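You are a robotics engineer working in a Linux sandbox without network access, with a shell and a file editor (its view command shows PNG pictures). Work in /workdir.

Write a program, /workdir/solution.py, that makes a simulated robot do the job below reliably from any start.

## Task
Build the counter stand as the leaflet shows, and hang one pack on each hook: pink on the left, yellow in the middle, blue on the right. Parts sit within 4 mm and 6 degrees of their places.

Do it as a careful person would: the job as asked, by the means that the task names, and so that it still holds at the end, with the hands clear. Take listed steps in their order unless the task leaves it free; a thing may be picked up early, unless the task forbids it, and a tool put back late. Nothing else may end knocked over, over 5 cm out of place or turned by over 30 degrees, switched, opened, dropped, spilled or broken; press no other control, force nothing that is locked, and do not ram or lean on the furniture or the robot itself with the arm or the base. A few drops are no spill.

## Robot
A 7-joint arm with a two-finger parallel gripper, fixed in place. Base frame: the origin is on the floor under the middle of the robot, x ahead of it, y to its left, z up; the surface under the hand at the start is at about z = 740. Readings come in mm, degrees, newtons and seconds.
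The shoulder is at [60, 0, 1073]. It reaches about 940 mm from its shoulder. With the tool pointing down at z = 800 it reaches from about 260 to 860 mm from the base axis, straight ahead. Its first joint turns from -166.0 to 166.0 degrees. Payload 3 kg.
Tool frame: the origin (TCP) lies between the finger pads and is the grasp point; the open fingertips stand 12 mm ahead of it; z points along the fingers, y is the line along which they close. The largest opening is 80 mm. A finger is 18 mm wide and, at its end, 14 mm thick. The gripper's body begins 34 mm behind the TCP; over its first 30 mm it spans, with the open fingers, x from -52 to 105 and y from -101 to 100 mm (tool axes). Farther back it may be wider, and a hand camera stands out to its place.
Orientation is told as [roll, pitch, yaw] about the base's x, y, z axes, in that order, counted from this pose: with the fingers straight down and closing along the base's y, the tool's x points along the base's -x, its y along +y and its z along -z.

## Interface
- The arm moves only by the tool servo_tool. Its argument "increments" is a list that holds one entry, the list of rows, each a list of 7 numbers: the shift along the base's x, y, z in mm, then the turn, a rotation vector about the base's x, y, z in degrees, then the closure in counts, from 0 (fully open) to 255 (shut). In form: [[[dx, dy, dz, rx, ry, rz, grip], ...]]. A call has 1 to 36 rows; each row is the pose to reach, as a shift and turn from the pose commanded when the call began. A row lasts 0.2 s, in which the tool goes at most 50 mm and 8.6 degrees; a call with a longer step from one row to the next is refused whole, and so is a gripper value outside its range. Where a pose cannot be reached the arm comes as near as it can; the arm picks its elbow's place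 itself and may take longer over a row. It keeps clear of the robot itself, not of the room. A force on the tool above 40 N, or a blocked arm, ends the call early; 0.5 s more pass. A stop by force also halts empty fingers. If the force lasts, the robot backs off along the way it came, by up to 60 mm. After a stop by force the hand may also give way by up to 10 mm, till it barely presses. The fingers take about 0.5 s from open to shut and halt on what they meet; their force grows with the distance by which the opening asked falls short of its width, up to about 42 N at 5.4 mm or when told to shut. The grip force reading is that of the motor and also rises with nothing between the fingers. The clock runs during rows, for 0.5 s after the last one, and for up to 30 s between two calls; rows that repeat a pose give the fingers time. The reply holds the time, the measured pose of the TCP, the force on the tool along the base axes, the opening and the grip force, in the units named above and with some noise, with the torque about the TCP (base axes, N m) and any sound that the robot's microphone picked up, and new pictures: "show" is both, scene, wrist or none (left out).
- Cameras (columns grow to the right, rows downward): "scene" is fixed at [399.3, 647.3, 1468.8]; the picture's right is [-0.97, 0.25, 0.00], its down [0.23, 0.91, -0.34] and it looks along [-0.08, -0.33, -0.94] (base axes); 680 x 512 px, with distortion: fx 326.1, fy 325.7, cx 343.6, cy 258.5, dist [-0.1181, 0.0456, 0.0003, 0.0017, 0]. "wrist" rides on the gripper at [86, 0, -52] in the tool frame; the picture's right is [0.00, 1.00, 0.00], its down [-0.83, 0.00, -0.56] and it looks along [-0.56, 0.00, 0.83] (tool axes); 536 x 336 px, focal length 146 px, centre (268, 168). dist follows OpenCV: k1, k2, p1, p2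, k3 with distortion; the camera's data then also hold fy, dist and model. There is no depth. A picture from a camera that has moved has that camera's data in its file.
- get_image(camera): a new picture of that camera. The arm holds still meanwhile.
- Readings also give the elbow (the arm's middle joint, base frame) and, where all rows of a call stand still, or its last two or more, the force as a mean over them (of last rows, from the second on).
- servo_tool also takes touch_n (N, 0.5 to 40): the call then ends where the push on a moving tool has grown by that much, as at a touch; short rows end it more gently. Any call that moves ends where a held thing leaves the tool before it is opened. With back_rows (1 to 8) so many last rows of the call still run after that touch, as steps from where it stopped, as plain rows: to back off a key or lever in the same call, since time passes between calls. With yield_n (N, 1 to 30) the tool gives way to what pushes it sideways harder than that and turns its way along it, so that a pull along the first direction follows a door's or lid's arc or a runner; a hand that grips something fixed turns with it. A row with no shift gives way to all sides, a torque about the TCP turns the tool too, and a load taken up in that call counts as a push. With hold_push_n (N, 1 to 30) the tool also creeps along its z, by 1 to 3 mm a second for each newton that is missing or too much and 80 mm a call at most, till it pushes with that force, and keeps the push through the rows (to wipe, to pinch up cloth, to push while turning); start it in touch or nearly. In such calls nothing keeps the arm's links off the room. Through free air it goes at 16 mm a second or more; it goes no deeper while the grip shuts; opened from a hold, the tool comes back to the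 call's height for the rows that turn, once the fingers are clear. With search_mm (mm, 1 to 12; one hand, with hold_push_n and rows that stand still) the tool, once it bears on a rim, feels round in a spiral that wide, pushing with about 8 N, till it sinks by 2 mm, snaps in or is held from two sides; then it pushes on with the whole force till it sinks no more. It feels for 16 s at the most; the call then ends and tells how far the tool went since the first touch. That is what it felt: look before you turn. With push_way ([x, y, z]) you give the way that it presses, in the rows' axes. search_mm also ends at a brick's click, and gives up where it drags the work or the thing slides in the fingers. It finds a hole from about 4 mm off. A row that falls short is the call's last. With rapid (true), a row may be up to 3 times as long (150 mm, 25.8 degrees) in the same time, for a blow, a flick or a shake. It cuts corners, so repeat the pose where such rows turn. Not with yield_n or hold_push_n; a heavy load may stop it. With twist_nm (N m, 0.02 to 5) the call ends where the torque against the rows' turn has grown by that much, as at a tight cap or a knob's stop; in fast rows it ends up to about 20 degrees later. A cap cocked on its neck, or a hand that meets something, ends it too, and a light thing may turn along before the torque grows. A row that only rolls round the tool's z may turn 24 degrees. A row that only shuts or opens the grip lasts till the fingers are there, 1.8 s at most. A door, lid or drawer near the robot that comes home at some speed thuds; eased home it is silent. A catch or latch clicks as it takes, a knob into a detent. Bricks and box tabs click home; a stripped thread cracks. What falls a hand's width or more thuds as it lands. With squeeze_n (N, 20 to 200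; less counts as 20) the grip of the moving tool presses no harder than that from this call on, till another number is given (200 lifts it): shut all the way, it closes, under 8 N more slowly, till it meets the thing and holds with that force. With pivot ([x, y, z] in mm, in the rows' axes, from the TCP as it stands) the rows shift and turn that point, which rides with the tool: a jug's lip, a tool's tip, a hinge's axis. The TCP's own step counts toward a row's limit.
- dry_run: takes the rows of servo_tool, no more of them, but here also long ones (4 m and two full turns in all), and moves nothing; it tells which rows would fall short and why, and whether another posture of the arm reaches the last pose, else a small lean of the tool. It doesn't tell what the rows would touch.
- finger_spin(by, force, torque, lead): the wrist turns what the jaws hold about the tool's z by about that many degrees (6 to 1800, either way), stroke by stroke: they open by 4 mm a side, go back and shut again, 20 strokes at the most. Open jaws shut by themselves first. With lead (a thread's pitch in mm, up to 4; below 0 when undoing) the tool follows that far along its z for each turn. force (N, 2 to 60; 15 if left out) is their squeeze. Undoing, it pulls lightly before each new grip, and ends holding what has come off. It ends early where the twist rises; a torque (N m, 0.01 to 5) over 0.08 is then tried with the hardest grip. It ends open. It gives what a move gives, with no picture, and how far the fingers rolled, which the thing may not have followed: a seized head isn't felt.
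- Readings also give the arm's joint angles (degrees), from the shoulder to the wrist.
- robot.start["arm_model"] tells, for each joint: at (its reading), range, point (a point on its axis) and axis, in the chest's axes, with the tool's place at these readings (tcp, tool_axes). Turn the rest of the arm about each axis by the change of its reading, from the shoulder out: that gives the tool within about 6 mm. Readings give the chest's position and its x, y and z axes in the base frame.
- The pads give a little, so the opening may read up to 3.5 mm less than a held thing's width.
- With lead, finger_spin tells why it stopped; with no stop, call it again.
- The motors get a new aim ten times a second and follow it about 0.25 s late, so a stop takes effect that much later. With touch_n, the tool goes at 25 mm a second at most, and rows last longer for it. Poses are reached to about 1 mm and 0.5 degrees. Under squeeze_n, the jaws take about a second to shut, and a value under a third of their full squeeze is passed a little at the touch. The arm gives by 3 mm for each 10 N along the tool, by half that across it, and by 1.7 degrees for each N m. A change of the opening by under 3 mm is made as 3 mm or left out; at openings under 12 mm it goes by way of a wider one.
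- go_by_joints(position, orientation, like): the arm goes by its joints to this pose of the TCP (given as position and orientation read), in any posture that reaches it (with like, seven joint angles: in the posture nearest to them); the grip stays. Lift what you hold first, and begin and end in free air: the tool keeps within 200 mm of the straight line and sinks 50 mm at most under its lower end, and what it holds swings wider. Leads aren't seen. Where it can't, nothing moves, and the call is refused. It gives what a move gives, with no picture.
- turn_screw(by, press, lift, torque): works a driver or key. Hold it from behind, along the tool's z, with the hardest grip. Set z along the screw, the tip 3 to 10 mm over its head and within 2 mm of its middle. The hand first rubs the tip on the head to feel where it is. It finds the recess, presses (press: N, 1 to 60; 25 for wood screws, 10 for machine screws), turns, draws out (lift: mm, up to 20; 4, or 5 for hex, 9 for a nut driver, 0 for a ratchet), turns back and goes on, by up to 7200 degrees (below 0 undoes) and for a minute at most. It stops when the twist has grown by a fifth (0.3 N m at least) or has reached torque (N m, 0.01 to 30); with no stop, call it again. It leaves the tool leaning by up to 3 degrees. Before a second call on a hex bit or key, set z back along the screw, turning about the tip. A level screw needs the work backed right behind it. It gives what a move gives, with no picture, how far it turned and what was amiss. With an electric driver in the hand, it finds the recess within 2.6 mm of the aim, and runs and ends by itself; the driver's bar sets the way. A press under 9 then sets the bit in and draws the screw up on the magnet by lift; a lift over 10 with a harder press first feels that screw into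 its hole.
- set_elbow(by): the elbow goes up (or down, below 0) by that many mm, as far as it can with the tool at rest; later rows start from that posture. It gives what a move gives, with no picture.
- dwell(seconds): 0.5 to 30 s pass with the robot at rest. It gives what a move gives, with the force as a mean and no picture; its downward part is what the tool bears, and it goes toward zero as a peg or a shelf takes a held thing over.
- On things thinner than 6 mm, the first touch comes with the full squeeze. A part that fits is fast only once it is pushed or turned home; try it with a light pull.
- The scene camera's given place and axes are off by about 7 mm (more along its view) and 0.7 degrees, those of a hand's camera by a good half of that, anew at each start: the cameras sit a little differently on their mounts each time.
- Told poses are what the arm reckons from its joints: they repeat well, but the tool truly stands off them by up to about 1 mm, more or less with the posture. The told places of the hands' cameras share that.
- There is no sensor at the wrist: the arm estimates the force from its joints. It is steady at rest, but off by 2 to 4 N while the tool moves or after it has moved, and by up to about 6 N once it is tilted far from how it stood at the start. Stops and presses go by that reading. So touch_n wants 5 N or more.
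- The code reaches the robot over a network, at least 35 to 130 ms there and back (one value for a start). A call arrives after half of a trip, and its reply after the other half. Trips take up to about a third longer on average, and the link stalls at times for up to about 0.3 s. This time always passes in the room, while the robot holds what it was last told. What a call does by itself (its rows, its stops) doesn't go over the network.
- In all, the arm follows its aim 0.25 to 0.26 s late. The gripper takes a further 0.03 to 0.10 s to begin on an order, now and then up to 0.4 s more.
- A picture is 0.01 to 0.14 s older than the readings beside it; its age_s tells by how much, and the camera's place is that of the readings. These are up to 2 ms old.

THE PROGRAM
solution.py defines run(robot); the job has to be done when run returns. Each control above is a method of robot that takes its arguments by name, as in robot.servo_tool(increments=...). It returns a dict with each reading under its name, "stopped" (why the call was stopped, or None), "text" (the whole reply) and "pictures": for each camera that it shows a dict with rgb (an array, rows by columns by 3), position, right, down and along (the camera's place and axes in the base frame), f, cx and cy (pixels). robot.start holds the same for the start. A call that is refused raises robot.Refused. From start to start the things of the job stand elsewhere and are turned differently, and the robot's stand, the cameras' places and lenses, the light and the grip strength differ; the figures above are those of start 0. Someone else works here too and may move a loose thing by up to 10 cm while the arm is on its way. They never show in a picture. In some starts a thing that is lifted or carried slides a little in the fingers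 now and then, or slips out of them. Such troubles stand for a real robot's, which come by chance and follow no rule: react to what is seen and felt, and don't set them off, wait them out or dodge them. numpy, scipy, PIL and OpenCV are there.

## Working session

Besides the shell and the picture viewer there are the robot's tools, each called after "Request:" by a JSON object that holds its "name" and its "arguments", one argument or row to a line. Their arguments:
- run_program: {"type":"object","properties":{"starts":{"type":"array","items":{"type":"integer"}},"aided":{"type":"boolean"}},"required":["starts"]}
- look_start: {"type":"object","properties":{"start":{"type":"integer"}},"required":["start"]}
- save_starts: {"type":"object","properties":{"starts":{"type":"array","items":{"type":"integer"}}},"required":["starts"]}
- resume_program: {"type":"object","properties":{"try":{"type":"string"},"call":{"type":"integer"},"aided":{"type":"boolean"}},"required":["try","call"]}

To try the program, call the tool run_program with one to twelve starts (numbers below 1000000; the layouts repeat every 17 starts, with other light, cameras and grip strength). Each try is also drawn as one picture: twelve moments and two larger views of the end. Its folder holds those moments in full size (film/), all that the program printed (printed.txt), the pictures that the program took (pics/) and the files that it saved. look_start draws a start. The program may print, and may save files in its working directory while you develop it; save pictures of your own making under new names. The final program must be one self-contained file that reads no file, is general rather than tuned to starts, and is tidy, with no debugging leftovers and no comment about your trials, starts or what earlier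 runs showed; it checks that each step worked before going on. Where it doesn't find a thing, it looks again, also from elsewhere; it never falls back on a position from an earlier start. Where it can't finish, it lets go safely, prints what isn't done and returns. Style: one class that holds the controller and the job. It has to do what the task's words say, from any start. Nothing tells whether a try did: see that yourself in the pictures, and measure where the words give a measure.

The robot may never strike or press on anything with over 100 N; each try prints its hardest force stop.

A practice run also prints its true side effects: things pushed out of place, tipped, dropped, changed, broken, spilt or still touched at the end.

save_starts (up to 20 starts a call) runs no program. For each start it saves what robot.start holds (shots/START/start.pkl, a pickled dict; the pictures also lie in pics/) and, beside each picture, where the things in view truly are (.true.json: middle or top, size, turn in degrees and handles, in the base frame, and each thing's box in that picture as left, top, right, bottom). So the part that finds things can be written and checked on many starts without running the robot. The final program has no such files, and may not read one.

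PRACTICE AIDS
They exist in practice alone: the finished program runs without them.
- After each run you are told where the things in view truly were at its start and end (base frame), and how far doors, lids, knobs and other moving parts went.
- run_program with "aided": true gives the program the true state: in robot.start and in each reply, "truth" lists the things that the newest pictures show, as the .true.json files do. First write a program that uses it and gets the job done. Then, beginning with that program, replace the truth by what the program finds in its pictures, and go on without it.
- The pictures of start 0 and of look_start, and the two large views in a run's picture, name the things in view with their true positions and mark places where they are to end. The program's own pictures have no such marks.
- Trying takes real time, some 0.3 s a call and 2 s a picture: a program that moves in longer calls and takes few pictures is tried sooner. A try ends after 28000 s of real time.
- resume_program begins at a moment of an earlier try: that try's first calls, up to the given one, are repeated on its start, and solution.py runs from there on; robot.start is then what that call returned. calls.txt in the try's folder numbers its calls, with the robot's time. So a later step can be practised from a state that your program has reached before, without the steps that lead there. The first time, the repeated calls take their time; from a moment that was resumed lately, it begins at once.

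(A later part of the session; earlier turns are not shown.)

```bash
cd /workdir; ls; wc -l src/*; cat dev/mk.py; ls runs 2>/dev/null | tail -5
```

```text
dev
pics
runs
shots
solution.py
src
start0
v
   252 src/a_geometry.py
    40 src/b2_robot.py
   195 src/b3_handling.py
   141 src/b_parts.py
   400 src/c_vision.py
   229 src/d_motion.py
   639 src/e_job.py
  1896 total
"""mk.py [dev]: concatenates the pieces into solution.py"""
import sys,glob
def source():
    order=['a_geometry','b_parts','b2_robot','b3_handling','c_vision','d_motion','e_job']
    return ''.join(open(f'/workdir/src/{n}.py').read() for n in order)
if __name__=='__main__':
    s=source()
    for a in sys.argv[1:]: s+='\n'+open(f'/workdir/dev/{a}.py').read()
    open('/workdir/solution.py','w').write(s); print(len(s.split('\n')),'lines')
020_start15
020_start16
020_start2
020_start5
020_start9
```

```bash
cd /workdir/src; cat a_geometry* b_parts*
```

```text
"""Builds the counter stand and hangs the packs on its hooks.

Lengths are in mm, angles in degrees, poses are 4 x 4 matrices.  All work is done in the stand's
frame: its origin lies on the table midway between the sockets, x points to the back, y to the
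left and z up.  A part's own frame has these axes when the part is in its place.
"""
import itertools
from functools import partial
from types import SimpleNamespace as Record

import cv2
import numpy as np
from numpy.linalg import inv, norm
from scipy.spatial import cKDTree
from scipy.spatial.transform import Rotation


def pose(x=0.0, y=0.0, z=0.0, rx=0.0, ry=0.0, rz=0.0):
    """A shift with turns about the fixed x, y and z axes, in that order."""
    result = np.eye(4)
    result[:3, :3] = Rotation.from_euler("xyz", [rx, ry, rz], degrees=True).as_matrix()
    result[:3, 3] = x, y, z
    return result


def shifts(points):
    """The poses that shift to these points without a turn."""
    result = np.tile(np.eye(4), points.shape[:-1] + (1, 1))
    result[..., :3, 3] = points
    return result


def from_twist(twists):
    """The poses of one or many rows of a shift and a rotation vector."""
    twists = np.array(twists, float)
    result = shifts(twists[..., :3])
    result[..., :3, :3] = Rotation.from_rotvec(twists[..., 3:], degrees=True).as_matrix()
    return result


def from_lines(starts, ends, sideways):
    """Poses midway between points, with x along the line and y as near to sideways as can be."""
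    x = (ends - starts) / norm(ends - starts, axis=-1, keepdims=True)
    z = np.cross(x, sideways)
    z /= norm(z, axis=-1, keepdims=True)
    result = shifts((starts + ends) / 2)
    result[..., :3, :3] = np.stack([x, np.cross(z, x), z], -1)
    return result


def difference(start, end):
    """The shift and rotation vector, in the outer frame, that lead from one pose to another."""
    turn = Rotation.from_matrix(end[..., :3, :3] @ start[..., :3, :3].swapaxes(-1, -2))
    return np.concatenate([end[..., :3, 3] - start[..., :3, 3], turn.as_rotvec(degrees=True)], -1)


def moved(start, step):
    """A pose after a shift and a turn about its own origin, both given in the outer frame."""
    result = from_twist(step)
    result[..., :3, :3] = result[..., :3, :3] @ start[:3, :3]
    result[..., :3, 3] += start[:3, 3]
    return result


def around(goal, steps):
    """The poses that lie off a goal by these steps, taken along the outer frame's axes."""
    return moved(goal, difference(np.eye(4), np.array(steps)))


def heading(poses):
    """How far poses are turned about the vertical."""
    return np.degrees(np.arctan2(poses[..., 1, 0] - poses[..., 0, 1], poses[..., 0, 0] + poses[..., 1, 1]))


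def interpolate(corners, shift, turn, pause=False):
    """Poses along straight legs, in steps no longer than given; a pause repeats each sharp corner."""
    poses, way = [corners[0]], np.zeros(3)
    for start, end in zip(corners, corners[1:]):
        leg = difference(start, end)
        count = int(np.ceil(max(norm(leg[:3]) / shift, norm(leg[3:]) / turn) - 0.01))
        if pause and count and norm(way) > 10 and way @ leg[:3] < 0.8 * norm(way) * norm(leg[:3]):
            poses.append(start)
        if count:
            poses.extend(moved(start, np.outer(np.arange(1, count + 1) / count, leg)))
            way = leg[:3] / count
    return np.array(poses)


def transform(poses, points):
    """Points in the outer frame of one pose or of each of many."""
    return points @ poses[..., :3, :3].swapaxes(-1, -2) + poses[..., None, :3, 3]


def lattice(xs, ys, zs):
    return np.stack(np.meshgrid(xs, ys, zs, indexing="ij"), -1).reshape(-1, 3).astype(float)


def ramp(value, low, high):
    return np.clip((value - low) / (high - low), 0, 1)


def cramp(gap):
    """What it costs to work with so little room."""
    return np.maximum(10 - gap, 0) ** 2 / 8


def prism(profile, axis, low, high):
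    """The corners of a convex profile drawn out along one axis."""
    count = len(profile)
    corners = np.empty((2 * count, 3))
    corners[:, [a for a in range(3) if a != axis]] = np.tile(profile, (2, 1))
    corners[:, axis] = np.repeat([low, high], count)
    return corners


def box(x0, x1, y0, y1, z0, z1):
    return prism([(x0, y0), (x1, y0), (x1, y1), (x0, y1)], 2, z0, z1)


def wall(outer, inner, low, top, lead, axis, start, end):
    """One side of a slot, with a lead-in at its upper inner edge."""
    profile = [(outer, low), (outer, top), (inner + np.sign(outer - inner) * lead, top),
               (inner, top - 1.6 * lead), (inner, low)]
    return prism(profile, axis, start, end)


def faces(corners):
    """Eight outward planes that bound a prism."""
    count = len(corners) // 2
    triples = [(0, 1, 2), (count, count + 1, count + 2)]
    triples += [(i % count, (i + 1) % count, count + i % count) for i in range(6)]
    a, b, c = corners[np.array(triples).T]
    normals = np.cross(b - a, c - a)
    normals *= (np.sign((normals * (a - corners.mean(0))).sum(1)) / norm(normals, axis=1))[:, None]
    return np.c_[normals, -(normals * a).sum(1)]


def shape(*solids):
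    """A body made of (colour, prism) pairs, with what vision and planning need to know of it."""
    corners = [solid for _, solid in solids]
    planes = np.array([faces(solid) for solid in corners])
    points, ways, shades = [], [], []
    for colour, solid in solids:
        count = len(solid) // 2
        for i in range(count):
            j = (i + 1) % count
            for a, b in solid[[[i, j], [count + i, count + j], [i, count + i]]]:
                length = norm(b - a)
                pieces = int(min(length / 2, 6 + length / 8))
                points += [a + (b - a) * (k + 0.5) / pieces for k in range(pieces)]
                ways += [(b - a) / length] * pieces
                shades += [colour] * pieces
    points, ways = np.array(points), np.array(ways)
    across = np.cross(ways, [0.31, 0.57, 0.76])
    across /= norm(across, axis=1, keepdims=True)
    angles = (np.arange(24) * np.pi / 12 + 0.05)[:, None, None]
    ring = points + 0.15 * (np.cos(angles) * across + np.sin(angles) * np.cross(ways, across))
    buried = np.any([(ring @ p[:, :3].T + p[:, 3] < 0).all(-1) for p in planes], 0).sum(0)
    real = (buried != 12) & (buried < 23)
    low, high = (np.array([bound(solid, 0) for solid in corners]) for bound in (np.min, np.max))
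    centres = (low + high) / 2
    return Record(solids=solids, corners=np.vstack(corners), planes=planes, points=points[real], ways=ways[real],
                  shades=np.array(shades)[real], centres=centres, halves=(high - low) / 2,
                  balance=np.average(centres, 0, (high - low).prod(1)),
                  middle=(low.min(0) + high.max(0)) / 2, size=high.max(0) - low.min(0),
                  colours=sorted({colour for colour, _ in solids} - {"clear"}))


def block(*bounds):
    """The shape of a plain obstacle."""
    return shape(("clear", box(*bounds)))


def point_gaps(offsets, halves):
    """How far points lie outside upright boxes, given from the boxes' centres."""
    return norm(np.maximum(np.abs(offsets) - halves, 0), axis=-1)


def box_gaps(offsets, axes, halves, upright_halves):
    """How far turned boxes are from upright ones at the least, by their separating axes."""
    own = axes.swapaxes(1, 2)
    crossed = np.cross(own[:, :, None], np.eye(3)).reshape(-1, 9, 3)
    lengths = norm(crossed, axis=2, keepdims=True)
    crossed = np.where(lengths > 0.01, crossed / (lengths + 1e-9), own[:, :1])
    ways = np.concatenate([own, np.broadcast_to(np.eye(3), own.shape), crossed], 1)
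    gaps = (np.abs(ways @ offsets[..., None]) - np.abs(ways @ axes) @ halves[..., None]
            - np.abs(ways) @ upright_halves[..., None])
    return gaps[..., 0].max(1)


def hidden(points, eye, body):
    """Whether a body stands between the eye and each point."""
    planes = body.shape.planes @ inv(body.pose)
    near = planes[..., :3] @ points.T + planes[..., 3:] + 0.05
    far = planes[..., :3] @ eye[:, None] + planes[..., 3:]
    with np.errstate(divide="ignore", invalid="ignore"):
        crossing = near / (near - far)
    enter = np.where(far < near, crossing, 0).max(1)
    leave = np.where(far >= near, crossing, 1).min(1)
    return (np.minimum(leave, 1) > np.maximum(enter, 0)).any(0)


def overlap(thing, other):
    """The share of a thing's edges that lie in or close by another thing."""
    points = transform(inv(other.pose) @ thing.pose, thing.shape.points)
    outside = np.abs(points[:, None] - other.shape.centres) - other.shape.halves
    return np.mean(outside.max(2).min(1) < 6)


def separation(thing, poses, others):
    """The least gap between a thing at each of these poses and other things; below 0 they meet."""
    gaps, halves = np.zeros(len(poses)), thing.shape.halves
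    for other in others:
        boxes = inv(other.pose) @ poses[:, None] @ shifts(thing.shape.centres)
        offsets = boxes[:, :, None, :3, 3] - other.shape.centres
        step, part, solid = np.nonzero(point_gaps(offsets, other.shape.halves) < norm(halves, axis=1)[:, None])
        np.minimum.at(gaps, step, box_gaps(offsets[step, part, solid], boxes[step, part, :3, :3], halves[part],
                                           other.shape.halves[solid]))
    return gaps


def top_over(thing, spot):
    """The highest point of a thing over a spot inside it."""
    line = transform(thing.pose, spot[None]) + lattice(0, 0, range(100))
    gaps = point_gaps(transform(inv(thing.pose), line)[:, None] - thing.shape.centres, thing.shape.halves)
    return line[np.flatnonzero(gaps.min(1) < 0.5)[-1]]


def middle_of(thing):
    return thing.pose @ shifts(thing.shape.middle)


def grounded(thing):
    """A thing's pose when it is shifted, without a turn, onto the table at the origin."""
    return pose(*-middle_of(thing)[:2, 3], -transform(thing.pose, thing.shape.corners)[:, 2].min()) @ thing.pose


def turned(thing, turns):
    """A thing's poses after turns about its own middle."""
    return middle_of(thing) @ turns @ shifts(-thing.shape.middle)


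def levelled(thing):
    """The pose of a long thing once it has rolled onto its nearest face."""
    axis = thing.shape.size.argmax()
    _, first, second = np.roll(thing.pose[2, :3], -axis)
    roll = (np.degrees(np.arctan2(second, first)) + 45) % 90 - 45
    return turned(thing, from_twist(roll * np.eye(6)[3 + axis]))


QUARTER_TURNS = from_twist(np.pad(Rotation.create_group("O").as_rotvec(degrees=True), ((0, 0), (3, 0))))

SIDES = (1, -1)

# The stand's measures.
POST_Y = 140.0
SOCKET_FLOOR = 14.3
CRADLE_FLOORS = (91.5, 213.5)
CRADLE_X = -12.3
SLOT_FLOOR = 264.3
POST_LENGTH = 284.5
CHANNEL_X = -99.0
CHANNEL_FLOOR = 16.0
NOTCHES = {"pink": 85.0, "yellow": 0.0, "blue": -85.0}
BAR_HEIGHT = 22.0
NOTCH_FLOOR = 17.0
HOOK_DROOP = -2.0
ARM_TOP = -14.2
PACK_X = -34.0
HOLE = (72.0, 84.3)
HEADER_TAB = 8.0


def base_shape():
    solids = [("white", box(-109.8, 39.3, -164.5, 164.5, 2.3, 12.6))]
    for s in SIDES:
        solids.append(("dark", wall(CHANNEL_X + 5.8 * s, CHANNEL_X + 2 * s, 12.6, 24.2, 1, 1, -124.7, 124.7)))
        solids.append(("dark", box(CHANNEL_X - 2, CHANNEL_X + 2, 121.8 * s, 124.7 * s, 12.6, 24.2)))
        for y in (POST_Y, -POST_Y):
            solids.append(("white", wall(12.2 * s, 8.2 * s, 12.6, 47.2, 1.5, 1, y - 14.2, y + 14.2)))
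            solids.append(("white", wall(y + 14.2 * s, y + 10.2 * s, 12.6, 47.2, 1.5, 0, -8.2, 8.2)))
    return shape(*solids)


def upright_shape():
    solids = [("white", box(-8, 8, -10, 10, 0, SLOT_FLOOR))]
    solids += [("white", wall(8 * s, 2 * s, SLOT_FLOOR, POST_LENGTH, 2.9, 1, -10, 10)) for s in SIDES]
    for z in CRADLE_FLOORS:
        solids.append(("dark", box(-20.5, -8, -10, 10, z - 7, z)))
        solids.append(("dark", wall(-20.5, -16.5, z, z + 16.5, 1.6, 1, -10, 10)))
    return shape(*solids)


def bar_shape():
    profile = [(-4, 0), (4, 0), (4, 14.8), (2.6, NOTCH_FLOOR), (-2.6, NOTCH_FLOOR), (-4, 14.8)]
    solids = [prism(profile, 1, -150.7, 150.7)]
    for s in SIDES:
        solids.append(box(-7.9, 7.9, 150.7 * s, 157 * s, 0, BAR_HEIGHT))
        solids.append(wall(150.7 * s, 94.5 * s, 1, BAR_HEIGHT, 1.9, 0, -4, 4))
        land = [(9.5, 1), (75.5, 1), (75.5, 19), (73.6, BAR_HEIGHT), (11.4, BAR_HEIGHT), (9.5, 19)]
        solids.append(prism(np.array(land) * (s, 1), 0, -4, 4))
    return shape(*[("orange", solid) for solid in solids])


def hook_shape():
    tip = [(-54.1, ARM_TOP), (-54.1, ARM_TOP - 2.9), (-60.8, -12.4), (-60.8, -11.4)]
    solids = [box(-7.7, 7.4, -8.7, 8.7, 0, 18.8), box(-7.7, -4.1, -8.7, 8.7, -17.5, 0),
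              box(4.1, 7.4, -8.7, 8.7, -10.7, 0), box(-54.1, -7.7, -4.1, 4.1, ARM_TOP - 2.9, ARM_TOP),
              prism(tip, 1, -4.1, 4.1)]
    return shape(*[("dark", solid) for solid in solids])


def pack_shape(colour):
    spans = [(-32, 32, 0, HOLE[0]), (-32, -10, *HOLE), (10, 32, *HOLE), (-32, 32, HOLE[1], 91)]
    return shape(*[(colour, box(-1.1, 1.1, *span)) for span in spans], ("clear", box(-7, 7, -25, 25, 13, 55)))


def header_shape():
    tab = [(-128, HEADER_TAB), (-128, 4), (-124, 0), (124, 0), (128, 4), (128, HEADER_TAB)]
    return shape(("purple", box(-1.5, 1.5, -154, 154, HEADER_TAB, 68)), ("purple", prism(tab, 0, -1.5, 1.5)))


def card_marks(colour, half_length, rows, top):
    along = np.linspace(4 - half_length, half_length - 4, 11)
    around = np.vstack([lattice(0, (half_length + 7, -half_length - 7), np.linspace(*rows, 3)),
                        lattice(0, along[::3], (-7, top + 7))])
    return [(colour, lattice(0, along, rows), 1.15), (colour, around, -0.7)]


def pack_kind(colour):
    face = np.vstack([lattice(0, (-28, -16, 16, 28), (61, 74, 87)), lattice(0, (-29, 29), (20, 40))])
    around = np.vstack([lattice(0, (-39, 39), (40, 64, 86)), lattice(0, (-24, 0, 24), 98)])
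    return Record(shape=pack_shape(colour), key=(0, 0, 63), cell=4, rest=pose(z=8), two_faced=True,
                  marks=[(colour, face, 1), (colour, around, -0.7)])


BASE_RIM = np.vstack([lattice((-124, 53), np.linspace(-150, 150, 5), 6), lattice((-95, -55, -15), (-178, 178), 6)])

# For each kind of thing: its shape; a key point that shows its first colour and the grid on which
# that point is sought; how it stands in its holder; whether it is the same after half a turn; and
# marks, groups of points that do (weight above 0) or do not (below 0) show a colour.
KINDS = {
    "base": Record(
        shape=base_shape(), key=(-35, 0, 12), cell=12, rest=pose(), two_faced=False,
        marks=[("bright", lattice((-80, -50, -22, 30), np.linspace(-155, 155, 6), 12), 1.6),
               ("bright", lattice(CHANNEL_X, np.linspace(-115, 115, 9), 22), -0.6),
               ("bright", BASE_RIM, -0.7), ("white", BASE_RIM, -0.3), ("dark", BASE_RIM, -1.2)]),
    "leaflet": Record(
        shape=shape(("white", box(-1, 1, -215, 215, 0, 298))), key=(0, 0, 8), cell=8, rest=pose(ry=30),
        two_faced=False,
        marks=[("white", np.vstack([lattice(0, np.linspace(-205, 205, 9), 7), lattice(0, (-207, 207), (35, 70))]), 1),
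               ("white", np.vstack([lattice(0, np.linspace(-205, 205, 9), -9), lattice(0, (-226, 226), (10, 40))]), -1)]),
    "upright": Record(
        shape=upright_shape(), key=(-16, 0, 96), cell=4, rest=pose(z=8), two_faced=False,
        marks=[("dark", lattice(-17, (-5, 5), (90, 102, 212, 224)), 0.6),
               ("white", lattice(0, (-5, 5), (55, 70, 140, 160, 180, 255, 275)), 0.4),
               ("dark", lattice(-17, (-19, 19), (96, 218)), -0.3),
               ("dark", lattice(-12, 0, (68, 126, 190, 248)), -0.3)]),
    "bar": Record(
        shape=bar_shape(), key=(0, 0, 9), cell=4, rest=pose(z=4), two_faced=True,
        marks=[("orange", lattice(0, np.linspace(-152, 152, 17), 10), 1),
               ("orange", lattice((-3, 3), (-165, 165), (7, 15)), -0.3),
               ("orange", np.vstack([lattice((-16, 16), (-120, -40, 40, 120), 10),
                                     lattice(0, (-120, 120), (-10, 32))]), -0.3)]),
    "strip": Record(
        shape=shape(("yellow", box(-1.5, 1.5, -120, 120, 0, 35))), key=(0, 0, 29), cell=4, rest=pose(z=8),
        two_faced=True, marks=card_marks("yellow", 120, (4, 31), 35)),
    "header": Record(
        shape=header_shape(), key=(0, 0, 58), cell=5, rest=pose(z=8), two_faced=True,
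        marks=card_marks("purple", 154, (12, 56, 63), 68)),
    "hook": Record(
        shape=hook_shape(), key=(0, 0, 9), cell=3, rest=pose(z=40, ry=HOOK_DROOP), two_faced=False,
        marks=[("dark", np.vstack([lattice((-4, 4), (-5, 5), (4, 15)), lattice(-6, (-5, 5), -10)]), 0.5),
               ("dark", lattice(np.linspace(-18, -55, 6), 0, -15.5), 0.5),
               ("dark", np.vstack([lattice((-30, -50), (-11, 11), -15.5), [(-70, 0, -14), (-35, 0, 2), (-35, 0, -30)],
                                   [(0, 18, 12), (0, -18, 12), (17, 0, 12), (0, 0, 29)]]), -0.6)]),
    **{colour: pack_kind(colour) for colour in NOTCHES},
}

# Points in a card's print or in its notches, which tell which way up it is.
BLANKS = {"strip": lattice(0, np.linspace(-62, 62, 40), (23, 25.5, 28)),
          "header": lattice(0, (-149, -142, -135, 135, 142, 149), (2, 4))}

# What holds a part that stands ready, in that part's frame.
HOLDERS = {"upright": block(-13, 13, -15, 15, -8, 29), "hook": block(-4, 4, -20, 20, -40, 0),
           **dict.fromkeys(NOTCHES, block(-6, 6, -38, 38, -8, 12))}


def new_thing(name, place, views=(), body=None):
    """A thing is sure while its pose is known, and astray once it has left where it stood ready."""
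    kind = KINDS.get(name)
    return Record(name=name, kind=kind, shape=body or kind.shape, pose=place, origin=place, views=list(views), score=0,
                  sure=True, astray=False)
```

```bash
cd /workdir/src; cat b2_robot* b3_handling*
```

```text
# The tool with its fingers straight down and its camera towards -x.
DOWN = np.diag([-1.0, 1.0, -1.0, 1.0])

# The shut hand in the tool's frame: its body, its fingers and what stands out above them.
FINGER = [box(-9, 9, 0, 15, -6, 12), box(-10, 10, 3, 21, -14, -6), box(-10.5, 10.5, 7, 26, -34, -14)]
HAND = np.array([box(-21, 21, -101, 101, -62, -34), *(solid * (1, s, 1) for s in SIDES for solid in FINGER),
                 box(-31, 31, -101, 101, -105, -55), box(-52, -28, -16, 16, -92, -45), box(72, 105, -15, 15, -80, -42),
                 box(28, 72, -15, 15, -100, -60), box(-25, 25, -100, 105, -145, -105)])
HAND_SIDES = np.array([0, 1, 1, 1, -1, -1, -1, 0, 0, 0, 0, 0])
HAND_HALVES = np.ptp(HAND, axis=1) / 2

# Balls that cover the arm: sideways, lengthways and radius on the forearm, from the wrist; and
# outwards, along the tool and radius on the wrist.
FOREARM = np.array([(55, 0, 55), (80, 0, 50), (90, -55, 40), (85, -95, 36), (70, -135, 38), (45, -180, 48),
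                    (0, -220, 60), (0, -300, 60), (0, -380, 62)])
WRIST = np.array([(0, 0, 52), (44, 0, 50), (88, -35, 48), (88, 10, 48), (88, 55, 47), (88, 85, 45)])
TRUNK = block(-200, 110, -110, 110, -900, 100)
SCENE_CAMERA = block(-45, 45, -45, 45, -25, 300)

# The joints keep off a stretched elbow, a straight wrist and an elbow swung far out.
EASY_LOW = (-180, -180, -100, 36, -180, 0, -360)
EASY_HIGH = (180, 180, 100, 180, 180, 180, 360)
EASE_PER_DEGREE = np.array([1, 1, 0.5, 0.7, 1, 0.8, 1])

# A gap that is wide enough, the height of the holders' plates, and that of all that may lie unseen.
ROOMY = 20.0
PLATES = 8.0
CLUTTER = 42.0


def fingertips(tools, widths):
    """Where the two fingers end as they come down on a part of some width."""
    return transform(tools, np.multiply.outer(widths / 2 + 10, lattice(0, SIDES, 0)) + (0, 0, 12))


def hand_solids(openings):
    """The corners of the hand's boxes at one opening or at each of many."""
    return HAND + np.multiply.outer(openings, HAND_SIDES)[..., None, None] * (0, 0.5, 0)


# A grasp: the tool's pose in the part's frame, the part's width there, how much deeper the fingers
# feel for the surface under a thin part, and how little the grasp is liked.
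GRASP = np.dtype([("pose", float, (4, 4)), ("width", float), ("sink", float), ("cost", float)])


def usual_grasps(width, headings, spots, pitches):
    """Grasps from above at spots given as (towards the camera, up); the first spot and pitch are the best."""
    return [(pose(rz=yaw) @ pose(x=-spot[0], z=spot[1], ry=pitch) @ DOWN, width, 0,
             abs(pitch - pitches[0]) / 12 + norm(np.subtract(spot, spots[0]) / (20, 5)))
            for yaw, spot, pitch in itertools.product(headings, spots, pitches)]


def blister_grasps():
    """Grasps on a pack's blister, with the fingertips just off the card."""
    turns = [turn for turn in QUARTER_TURNS if turn[0, 2] < -0.5 and abs(turn[2, 1]) > 0.5]
    return [(pose(1.7, 0, 34) @ turn @ pose(ry=pitch) @ pose(x=8 * np.sign(pitch), z=-12.3), 42, 0, 7 + abs(pitch) / 3)
            for turn in turns for pitch in (0, -12, 12)]


def other_grasps(body, cores, pitches):
    """Grasps on a part's cores from all sides, as far as the hand keeps clear of the rest of it."""
    grasps = []
    for core, turn, offset, pitch, deep in itertools.product(cores, QUARTER_TURNS, OFFSETS, pitches, (True, False)):
        length, width, depth = np.abs(np.ptp(core, axis=0) @ turn[:3, :3])
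        thin, flush = depth < 5 and width > 20, abs(body.size @ turn[:3, 2]) < 5
        if width > 70 or abs(offset) > max(length / 2 - 6, 0) or flush and pitch or depth < 15 and not deep:
            continue
        reach = -1.5 if thin else np.clip(depth - 1.5, 6.5, 16) - 4 * (not deep)
        cos, sin = np.cos(np.radians(pitch)), abs(np.sin(np.radians(pitch)))
        pad = reach - depth / 2 - 9 * (cos + sin)
        tool = shifts(core.mean(0)) @ turn @ pose(x=offset, z=pad, ry=pitch) @ pose(z=-3)
        centres = transform(tool, hand_solids(width + 6).mean(1))
        part, solid = np.indices((len(HAND), len(body.centres))).reshape(2, -1)
        gaps = box_gaps(centres[part] - body.centres[solid], np.tile(tool[:3, :3], (len(part), 1, 1)),
                        HAND_HALVES[part], body.halves[solid])
        if gaps.min() > 2:
            cost = 6 + abs(pitch) / (6 if thin else 15) + np.hypot(offset, pad) / 20 + 5 * (not deep)
            grasps.append((tool, width, thin * 10 / cos, cost))
    return grasps


def slot_tries(slack, last_slack):
    """Shifts with which a part is tried in a slot, each with how far short of its place it may seem to stop."""
    nudges = [(0, 0), (0, 0), (1.5, 0), (-1.5, 0), (0, 2), (0, -2), (0, 6), (0, -6)]
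    return [(x, y, 0, slack) for x, y in nudges] + [(0, 0, 0, last_slack)]


def handling(name, spare, usual, entry, tries, cores, rolls=(0,), rests=(), perches=(), pitches=5, special=()):
    """How a kind of part is taken and put.

    The fingers open by a spare width to take it, and a roll tips the hand away from a neighbour.  The
    entry is the way into its place, as poses in the frame of that place.  To be taken anew, it is
    set down on the table in one of its rests, or on top of an upright in one of its perches.  To be
    dragged, it is pressed at one of its spots.
    """
    grasps = np.rec.array([*usual, *special, *other_grasps(KINDS[name].shape, cores, PITCHES[:pitches])], GRASP)
    spots = [core.mean(0) + offset * np.eye(3)[np.ptp(core, axis=0).argmax()]
             for core in cores for offset in OFFSETS if abs(offset) < np.ptp(core, axis=0).max() / 2 - 6]
    return Record(spare=spare, usual=grasps[:len(usual)], grasps=grasps, entry=entry, tries=tries, rolls=rolls,
                  rests=rests, perches=perches, spots=spots)


def flat(height, middle):
    """The poses of a part that lies on either face, with its middle over the origin."""
    return [pose(z=height, ry=90 * s) @ pose(z=-middle) for s in SIDES]


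ACROSS = (90, -90)
LEANS = (0, -12, 12, -24, 24, -6, 6, -16, 16, -19, 20, 30, 36)
ROLLS = (0, -6, 6, -11, 11, -17, 17)
OFFSETS = (0, -25, 25, -45, 45, -60, 60, -110, 110)
PITCHES = (0, -22, 22, -45, 45, -11, 11, -33, 33)
HOOK_ON_BACK = pose(z=7.4, ry=90) @ pose(z=-3)
POST_LYING = [flat(8, 142)[0], *(pose(z=10, rx=90 * s) @ pose(z=-142) for s in SIDES)]
HANDLING = {
    "upright": handling(
        "upright", 24, usual_grasps(20, (0,), [(0, 264)], (-25, -15, -35, 0)), [pose(z=58), pose(z=-4.5)],
        slot_tries(5, 12), [box(-8, 8, -10, 10, 0, POST_LENGTH)],
        rests=POST_LYING, perches=POST_LYING),
    "strip": handling(
        "strip", 11, usual_grasps(3, ACROSS, [(30, 31), (30, 35), (30, 39)], LEANS[:3]), [pose(z=40), pose(z=-3)],
        slot_tries(5, 16), [box(-1.5, 1.5, -120, 120, 0, 35)], ROLLS, [pose()], flat(1.5, 17.5)),
    "bar": handling(
        "bar", 16, usual_grasps(8, ACROSS, [(0, 15), *itertools.product((22, -22, 55, -55), (18, 24.5))], LEANS[:5]),
        [pose(-25, 3, 29), pose(-4, 3, 23, rz=-1.5), pose(-4, -1.5, 23, rz=-1.5), pose(0.3, -1.5, 23), pose(0.3, 0, 19),
         pose(z=-4)], slot_tries(3, 7),
        [box(-4, 4, near * s, far * s, 0, BAR_HEIGHT) for s in SIDES for near, far in ((9.5, 75.5), (95, 130))],
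        ROLLS, [pose()], flat(4, 10)),
    "hook": handling(
        "hook", 16, usual_grasps(15.1, ACROSS, [(0, 14)], LEANS),
        [pose(-2, 0, 42), pose(-2, 0, 13), pose(0.3, 0, 13), pose(z=-3)], slot_tries(3.5, 4.5),
        [box(-7.7, 7.4, -8.7, 8.7, 0, 18.8), box(-48, -32, -4.1, 4.1, ARM_TOP - 2.9, ARM_TOP)], perches=[HOOK_ON_BACK],
        rests=[pose(z=17.5), HOOK_ON_BACK, pose(z=8.7, rx=90), pose(z=8.7, rx=-90)], pitches=9),
    "header": handling(
        "header", 17, usual_grasps(3, ACROSS, [(0, 56), (30, 56)], LEANS[:5]),
        [pose(z=50, ry=2.5), pose(z=-4, ry=2.5)], slot_tries(13, 17), [box(-1.5, 1.5, -124, 124, 0, 68)],
        rests=[pose()], perches=flat(1.5, 35)),
    **dict.fromkeys(NOTCHES, handling(
        "pink", 11, usual_grasps(2.2, ACROSS, [(-21, 92.5)], LEANS[:7]),
        [pose(x=-42, z=32), pose(x=-40, z=6), pose(z=6), pose(z=0.7)],
        [(0, y, z, 15) for y, z in ((0, 0), (0, 4), (0, -4), (0, 8), (5, 1), (-5, 1))],
        [box(-1.1, 1.1, -32, 32, 0, 91)], perches=flat(7, 37), special=blister_grasps())),
}
SET_DOWN = [pose(z=40), pose(z=7), pose(z=-5)]
BACK = pose(z=-52)
LEVEL = 0.15
LIFT = pose(z=52)
SLIDES = np.arange(-1.0, 20)

# Poses of the tool whose shut fingertips touch the origin; ways in which a part may be dragged, and how far.
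PRESSES = np.array([pose(ry=pitch, rz=yaw) @ DOWN @ pose(x=9 * np.sign(pitch), z=-12)
                    for yaw in range(0, 360, 30) for pitch in (0, 15, -15, 30, 45, 60)])
DRAG_WAYS = np.array([pose(rz=yaw)[:3, 0] for yaw in range(0, 360, 15)])
DRAG_LENGTHS = (20, 45, 80, 130)
STRAINED = 17.0
HOPELESS = 45.0


def grasps_for(thing):
    """A part's grasps; to pinch a card that lies aslant, both fingers come down to its lower edge."""
    grasps = HANDLING[thing.name].grasps.copy()
    for grasp, flip in itertools.product(grasps, (0, 180) if abs(thing.pose[2, 0]) > 0.87 else ()):
        at = thing.pose @ pose(rz=flip)
        tips = at @ grasp.pose @ pose(z=12)
        if grasp.sink and tips[2, 2] < 0:
            across = tips[:3, 1]
            turn = np.degrees(np.cross(across, across * (1, 1, 0)))
            grasp.pose = inv(at) @ moved(tips, np.r_[0, 0, -abs(across[2]) * grasp.width / 2, turn]) @ pose(z=-12)
    return grasps


def opening_for(thing, width, roll=0):
    return np.minimum(width + HANDLING[thing.name].spare + abs(roll) / 5, 80)


COUNTS = {"leaflet": 1, "header": 1, "strip": 1, "bar": 2, "upright": 2, "pink": 2, "yellow": 2, "blue": 2, "hook": 6}
SPREADS = {"base": (8, 8, 0, 0, 0, 3), "leaflet": (8, 8, 4, 0, 0, 3), "bar": (4, 8, 5, 1.5, 0, 3),
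           "strip": (4, 8, 4, 0.5, 3, 3), "header": (4, 8, 4, 0.5, 2, 3)}
CLEAR_SCORE = 0.65
FAIR_SCORE = 0.38
LEAST_MATCH = 0.22
TRIES = 24
MOVES = 130
PATIENCE = 4500.0

TABLE_HEIGHT = 740.0
TABLE = np.array([(-300, 330), (-560, 640)])
MAP_CELL = 10
PARKING = (-200, 0)
SEARCH_SPOTS = [(-100, 300), (-100, 0), (-130, -300), (120, -300), (120, 0), (0, 500), (-50, -480)]


def stations(*rows):
    """Poses of the tool from rows of (x, y, z, pitch, yaw)."""
    return np.array([pose(x, y, z, ry=pitch, rz=yaw) @ DOWN for x, y, z, pitch, yaw in rows])


# The line, in the tool's frame, along which its camera sees best; and poses from which it looks.
SIGHT = np.array([-0.34, 0, 0.94])
OVERVIEW = stations((-170, -330, 345, 0, 0), (-150, -110, 345, 0, -40), (-130, 130, 345, 0, 40), (-150, 390, 345, 0, 0))
BASE_VIEWS = stations((-60, 40, 120, 0, 80), (-10, 0, 150, -20, 30), (-90, 0, 130, 22, 0), (-60, -20, 120, 0, -80))
STOCK_VIEWS = stations((-190, -230, 220, -10, -25), (-190, -410, 220, -10, 15))
POST_VIEWS = stations((-90, 70, 280, -8, 0), (-90, -70, 280, -8, 0))
FRONT_VIEWS = stations((-170, 60, 230, -25, 0), (-170, -60, 300, -25, 0))
HOME = pose(-150, 0, 400) @ DOWN


class StandBuilder:
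    """Finds the parts with the cameras, and puts them together in the leaflet's order.

    A step that goes wrong raises RuntimeError, and is tried again from what the cameras then show.
    """

    def __init__(self, robot):
        self.robot, self.reply = robot, robot.start
        model, chest = self.reply["arm_model"], np.array(self.reply["chest position"])
        tool = pose(*(chest + model["tcp"]))
        tool[:3, :3] = Rotation.from_matrix(np.transpose(model["tool_axes"])).as_matrix()
        low, high = np.transpose(model["range"])
        self.arm = Record(zero=np.array(model["at"]), points=chest + model["point"], tool=tool,
                          axes=model["axis"] / norm(model["axis"], axis=1, keepdims=True),
                          low=np.maximum(low, EASY_LOW), high=np.minimum(high, EASY_HIGH))
        self.scene_camera = self.reply["pictures"]["scene"]["position"]
        self.frame = pose(z=TABLE_HEIGHT)
        self.mount, self.eye = None, np.eye(4)
        self.white, self.table_tint, self.hand_rim = np.ones(3, np.float32), np.full(3, 9.0), 31
        self.room = np.zeros(np.ptp(TABLE, axis=1) // MAP_CELL)
        self.random = np.random.default_rng(0)
        self.things, self.snags, self.dragged, self.ways_in, self.places = [], [], [], [], self._places()
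        self.opening, self.held, self.held_width, self.grip = 80.0, None, 0.0, np.eye(4)
        self.hand = None
        self.mishap, self.inspected = None, False
```

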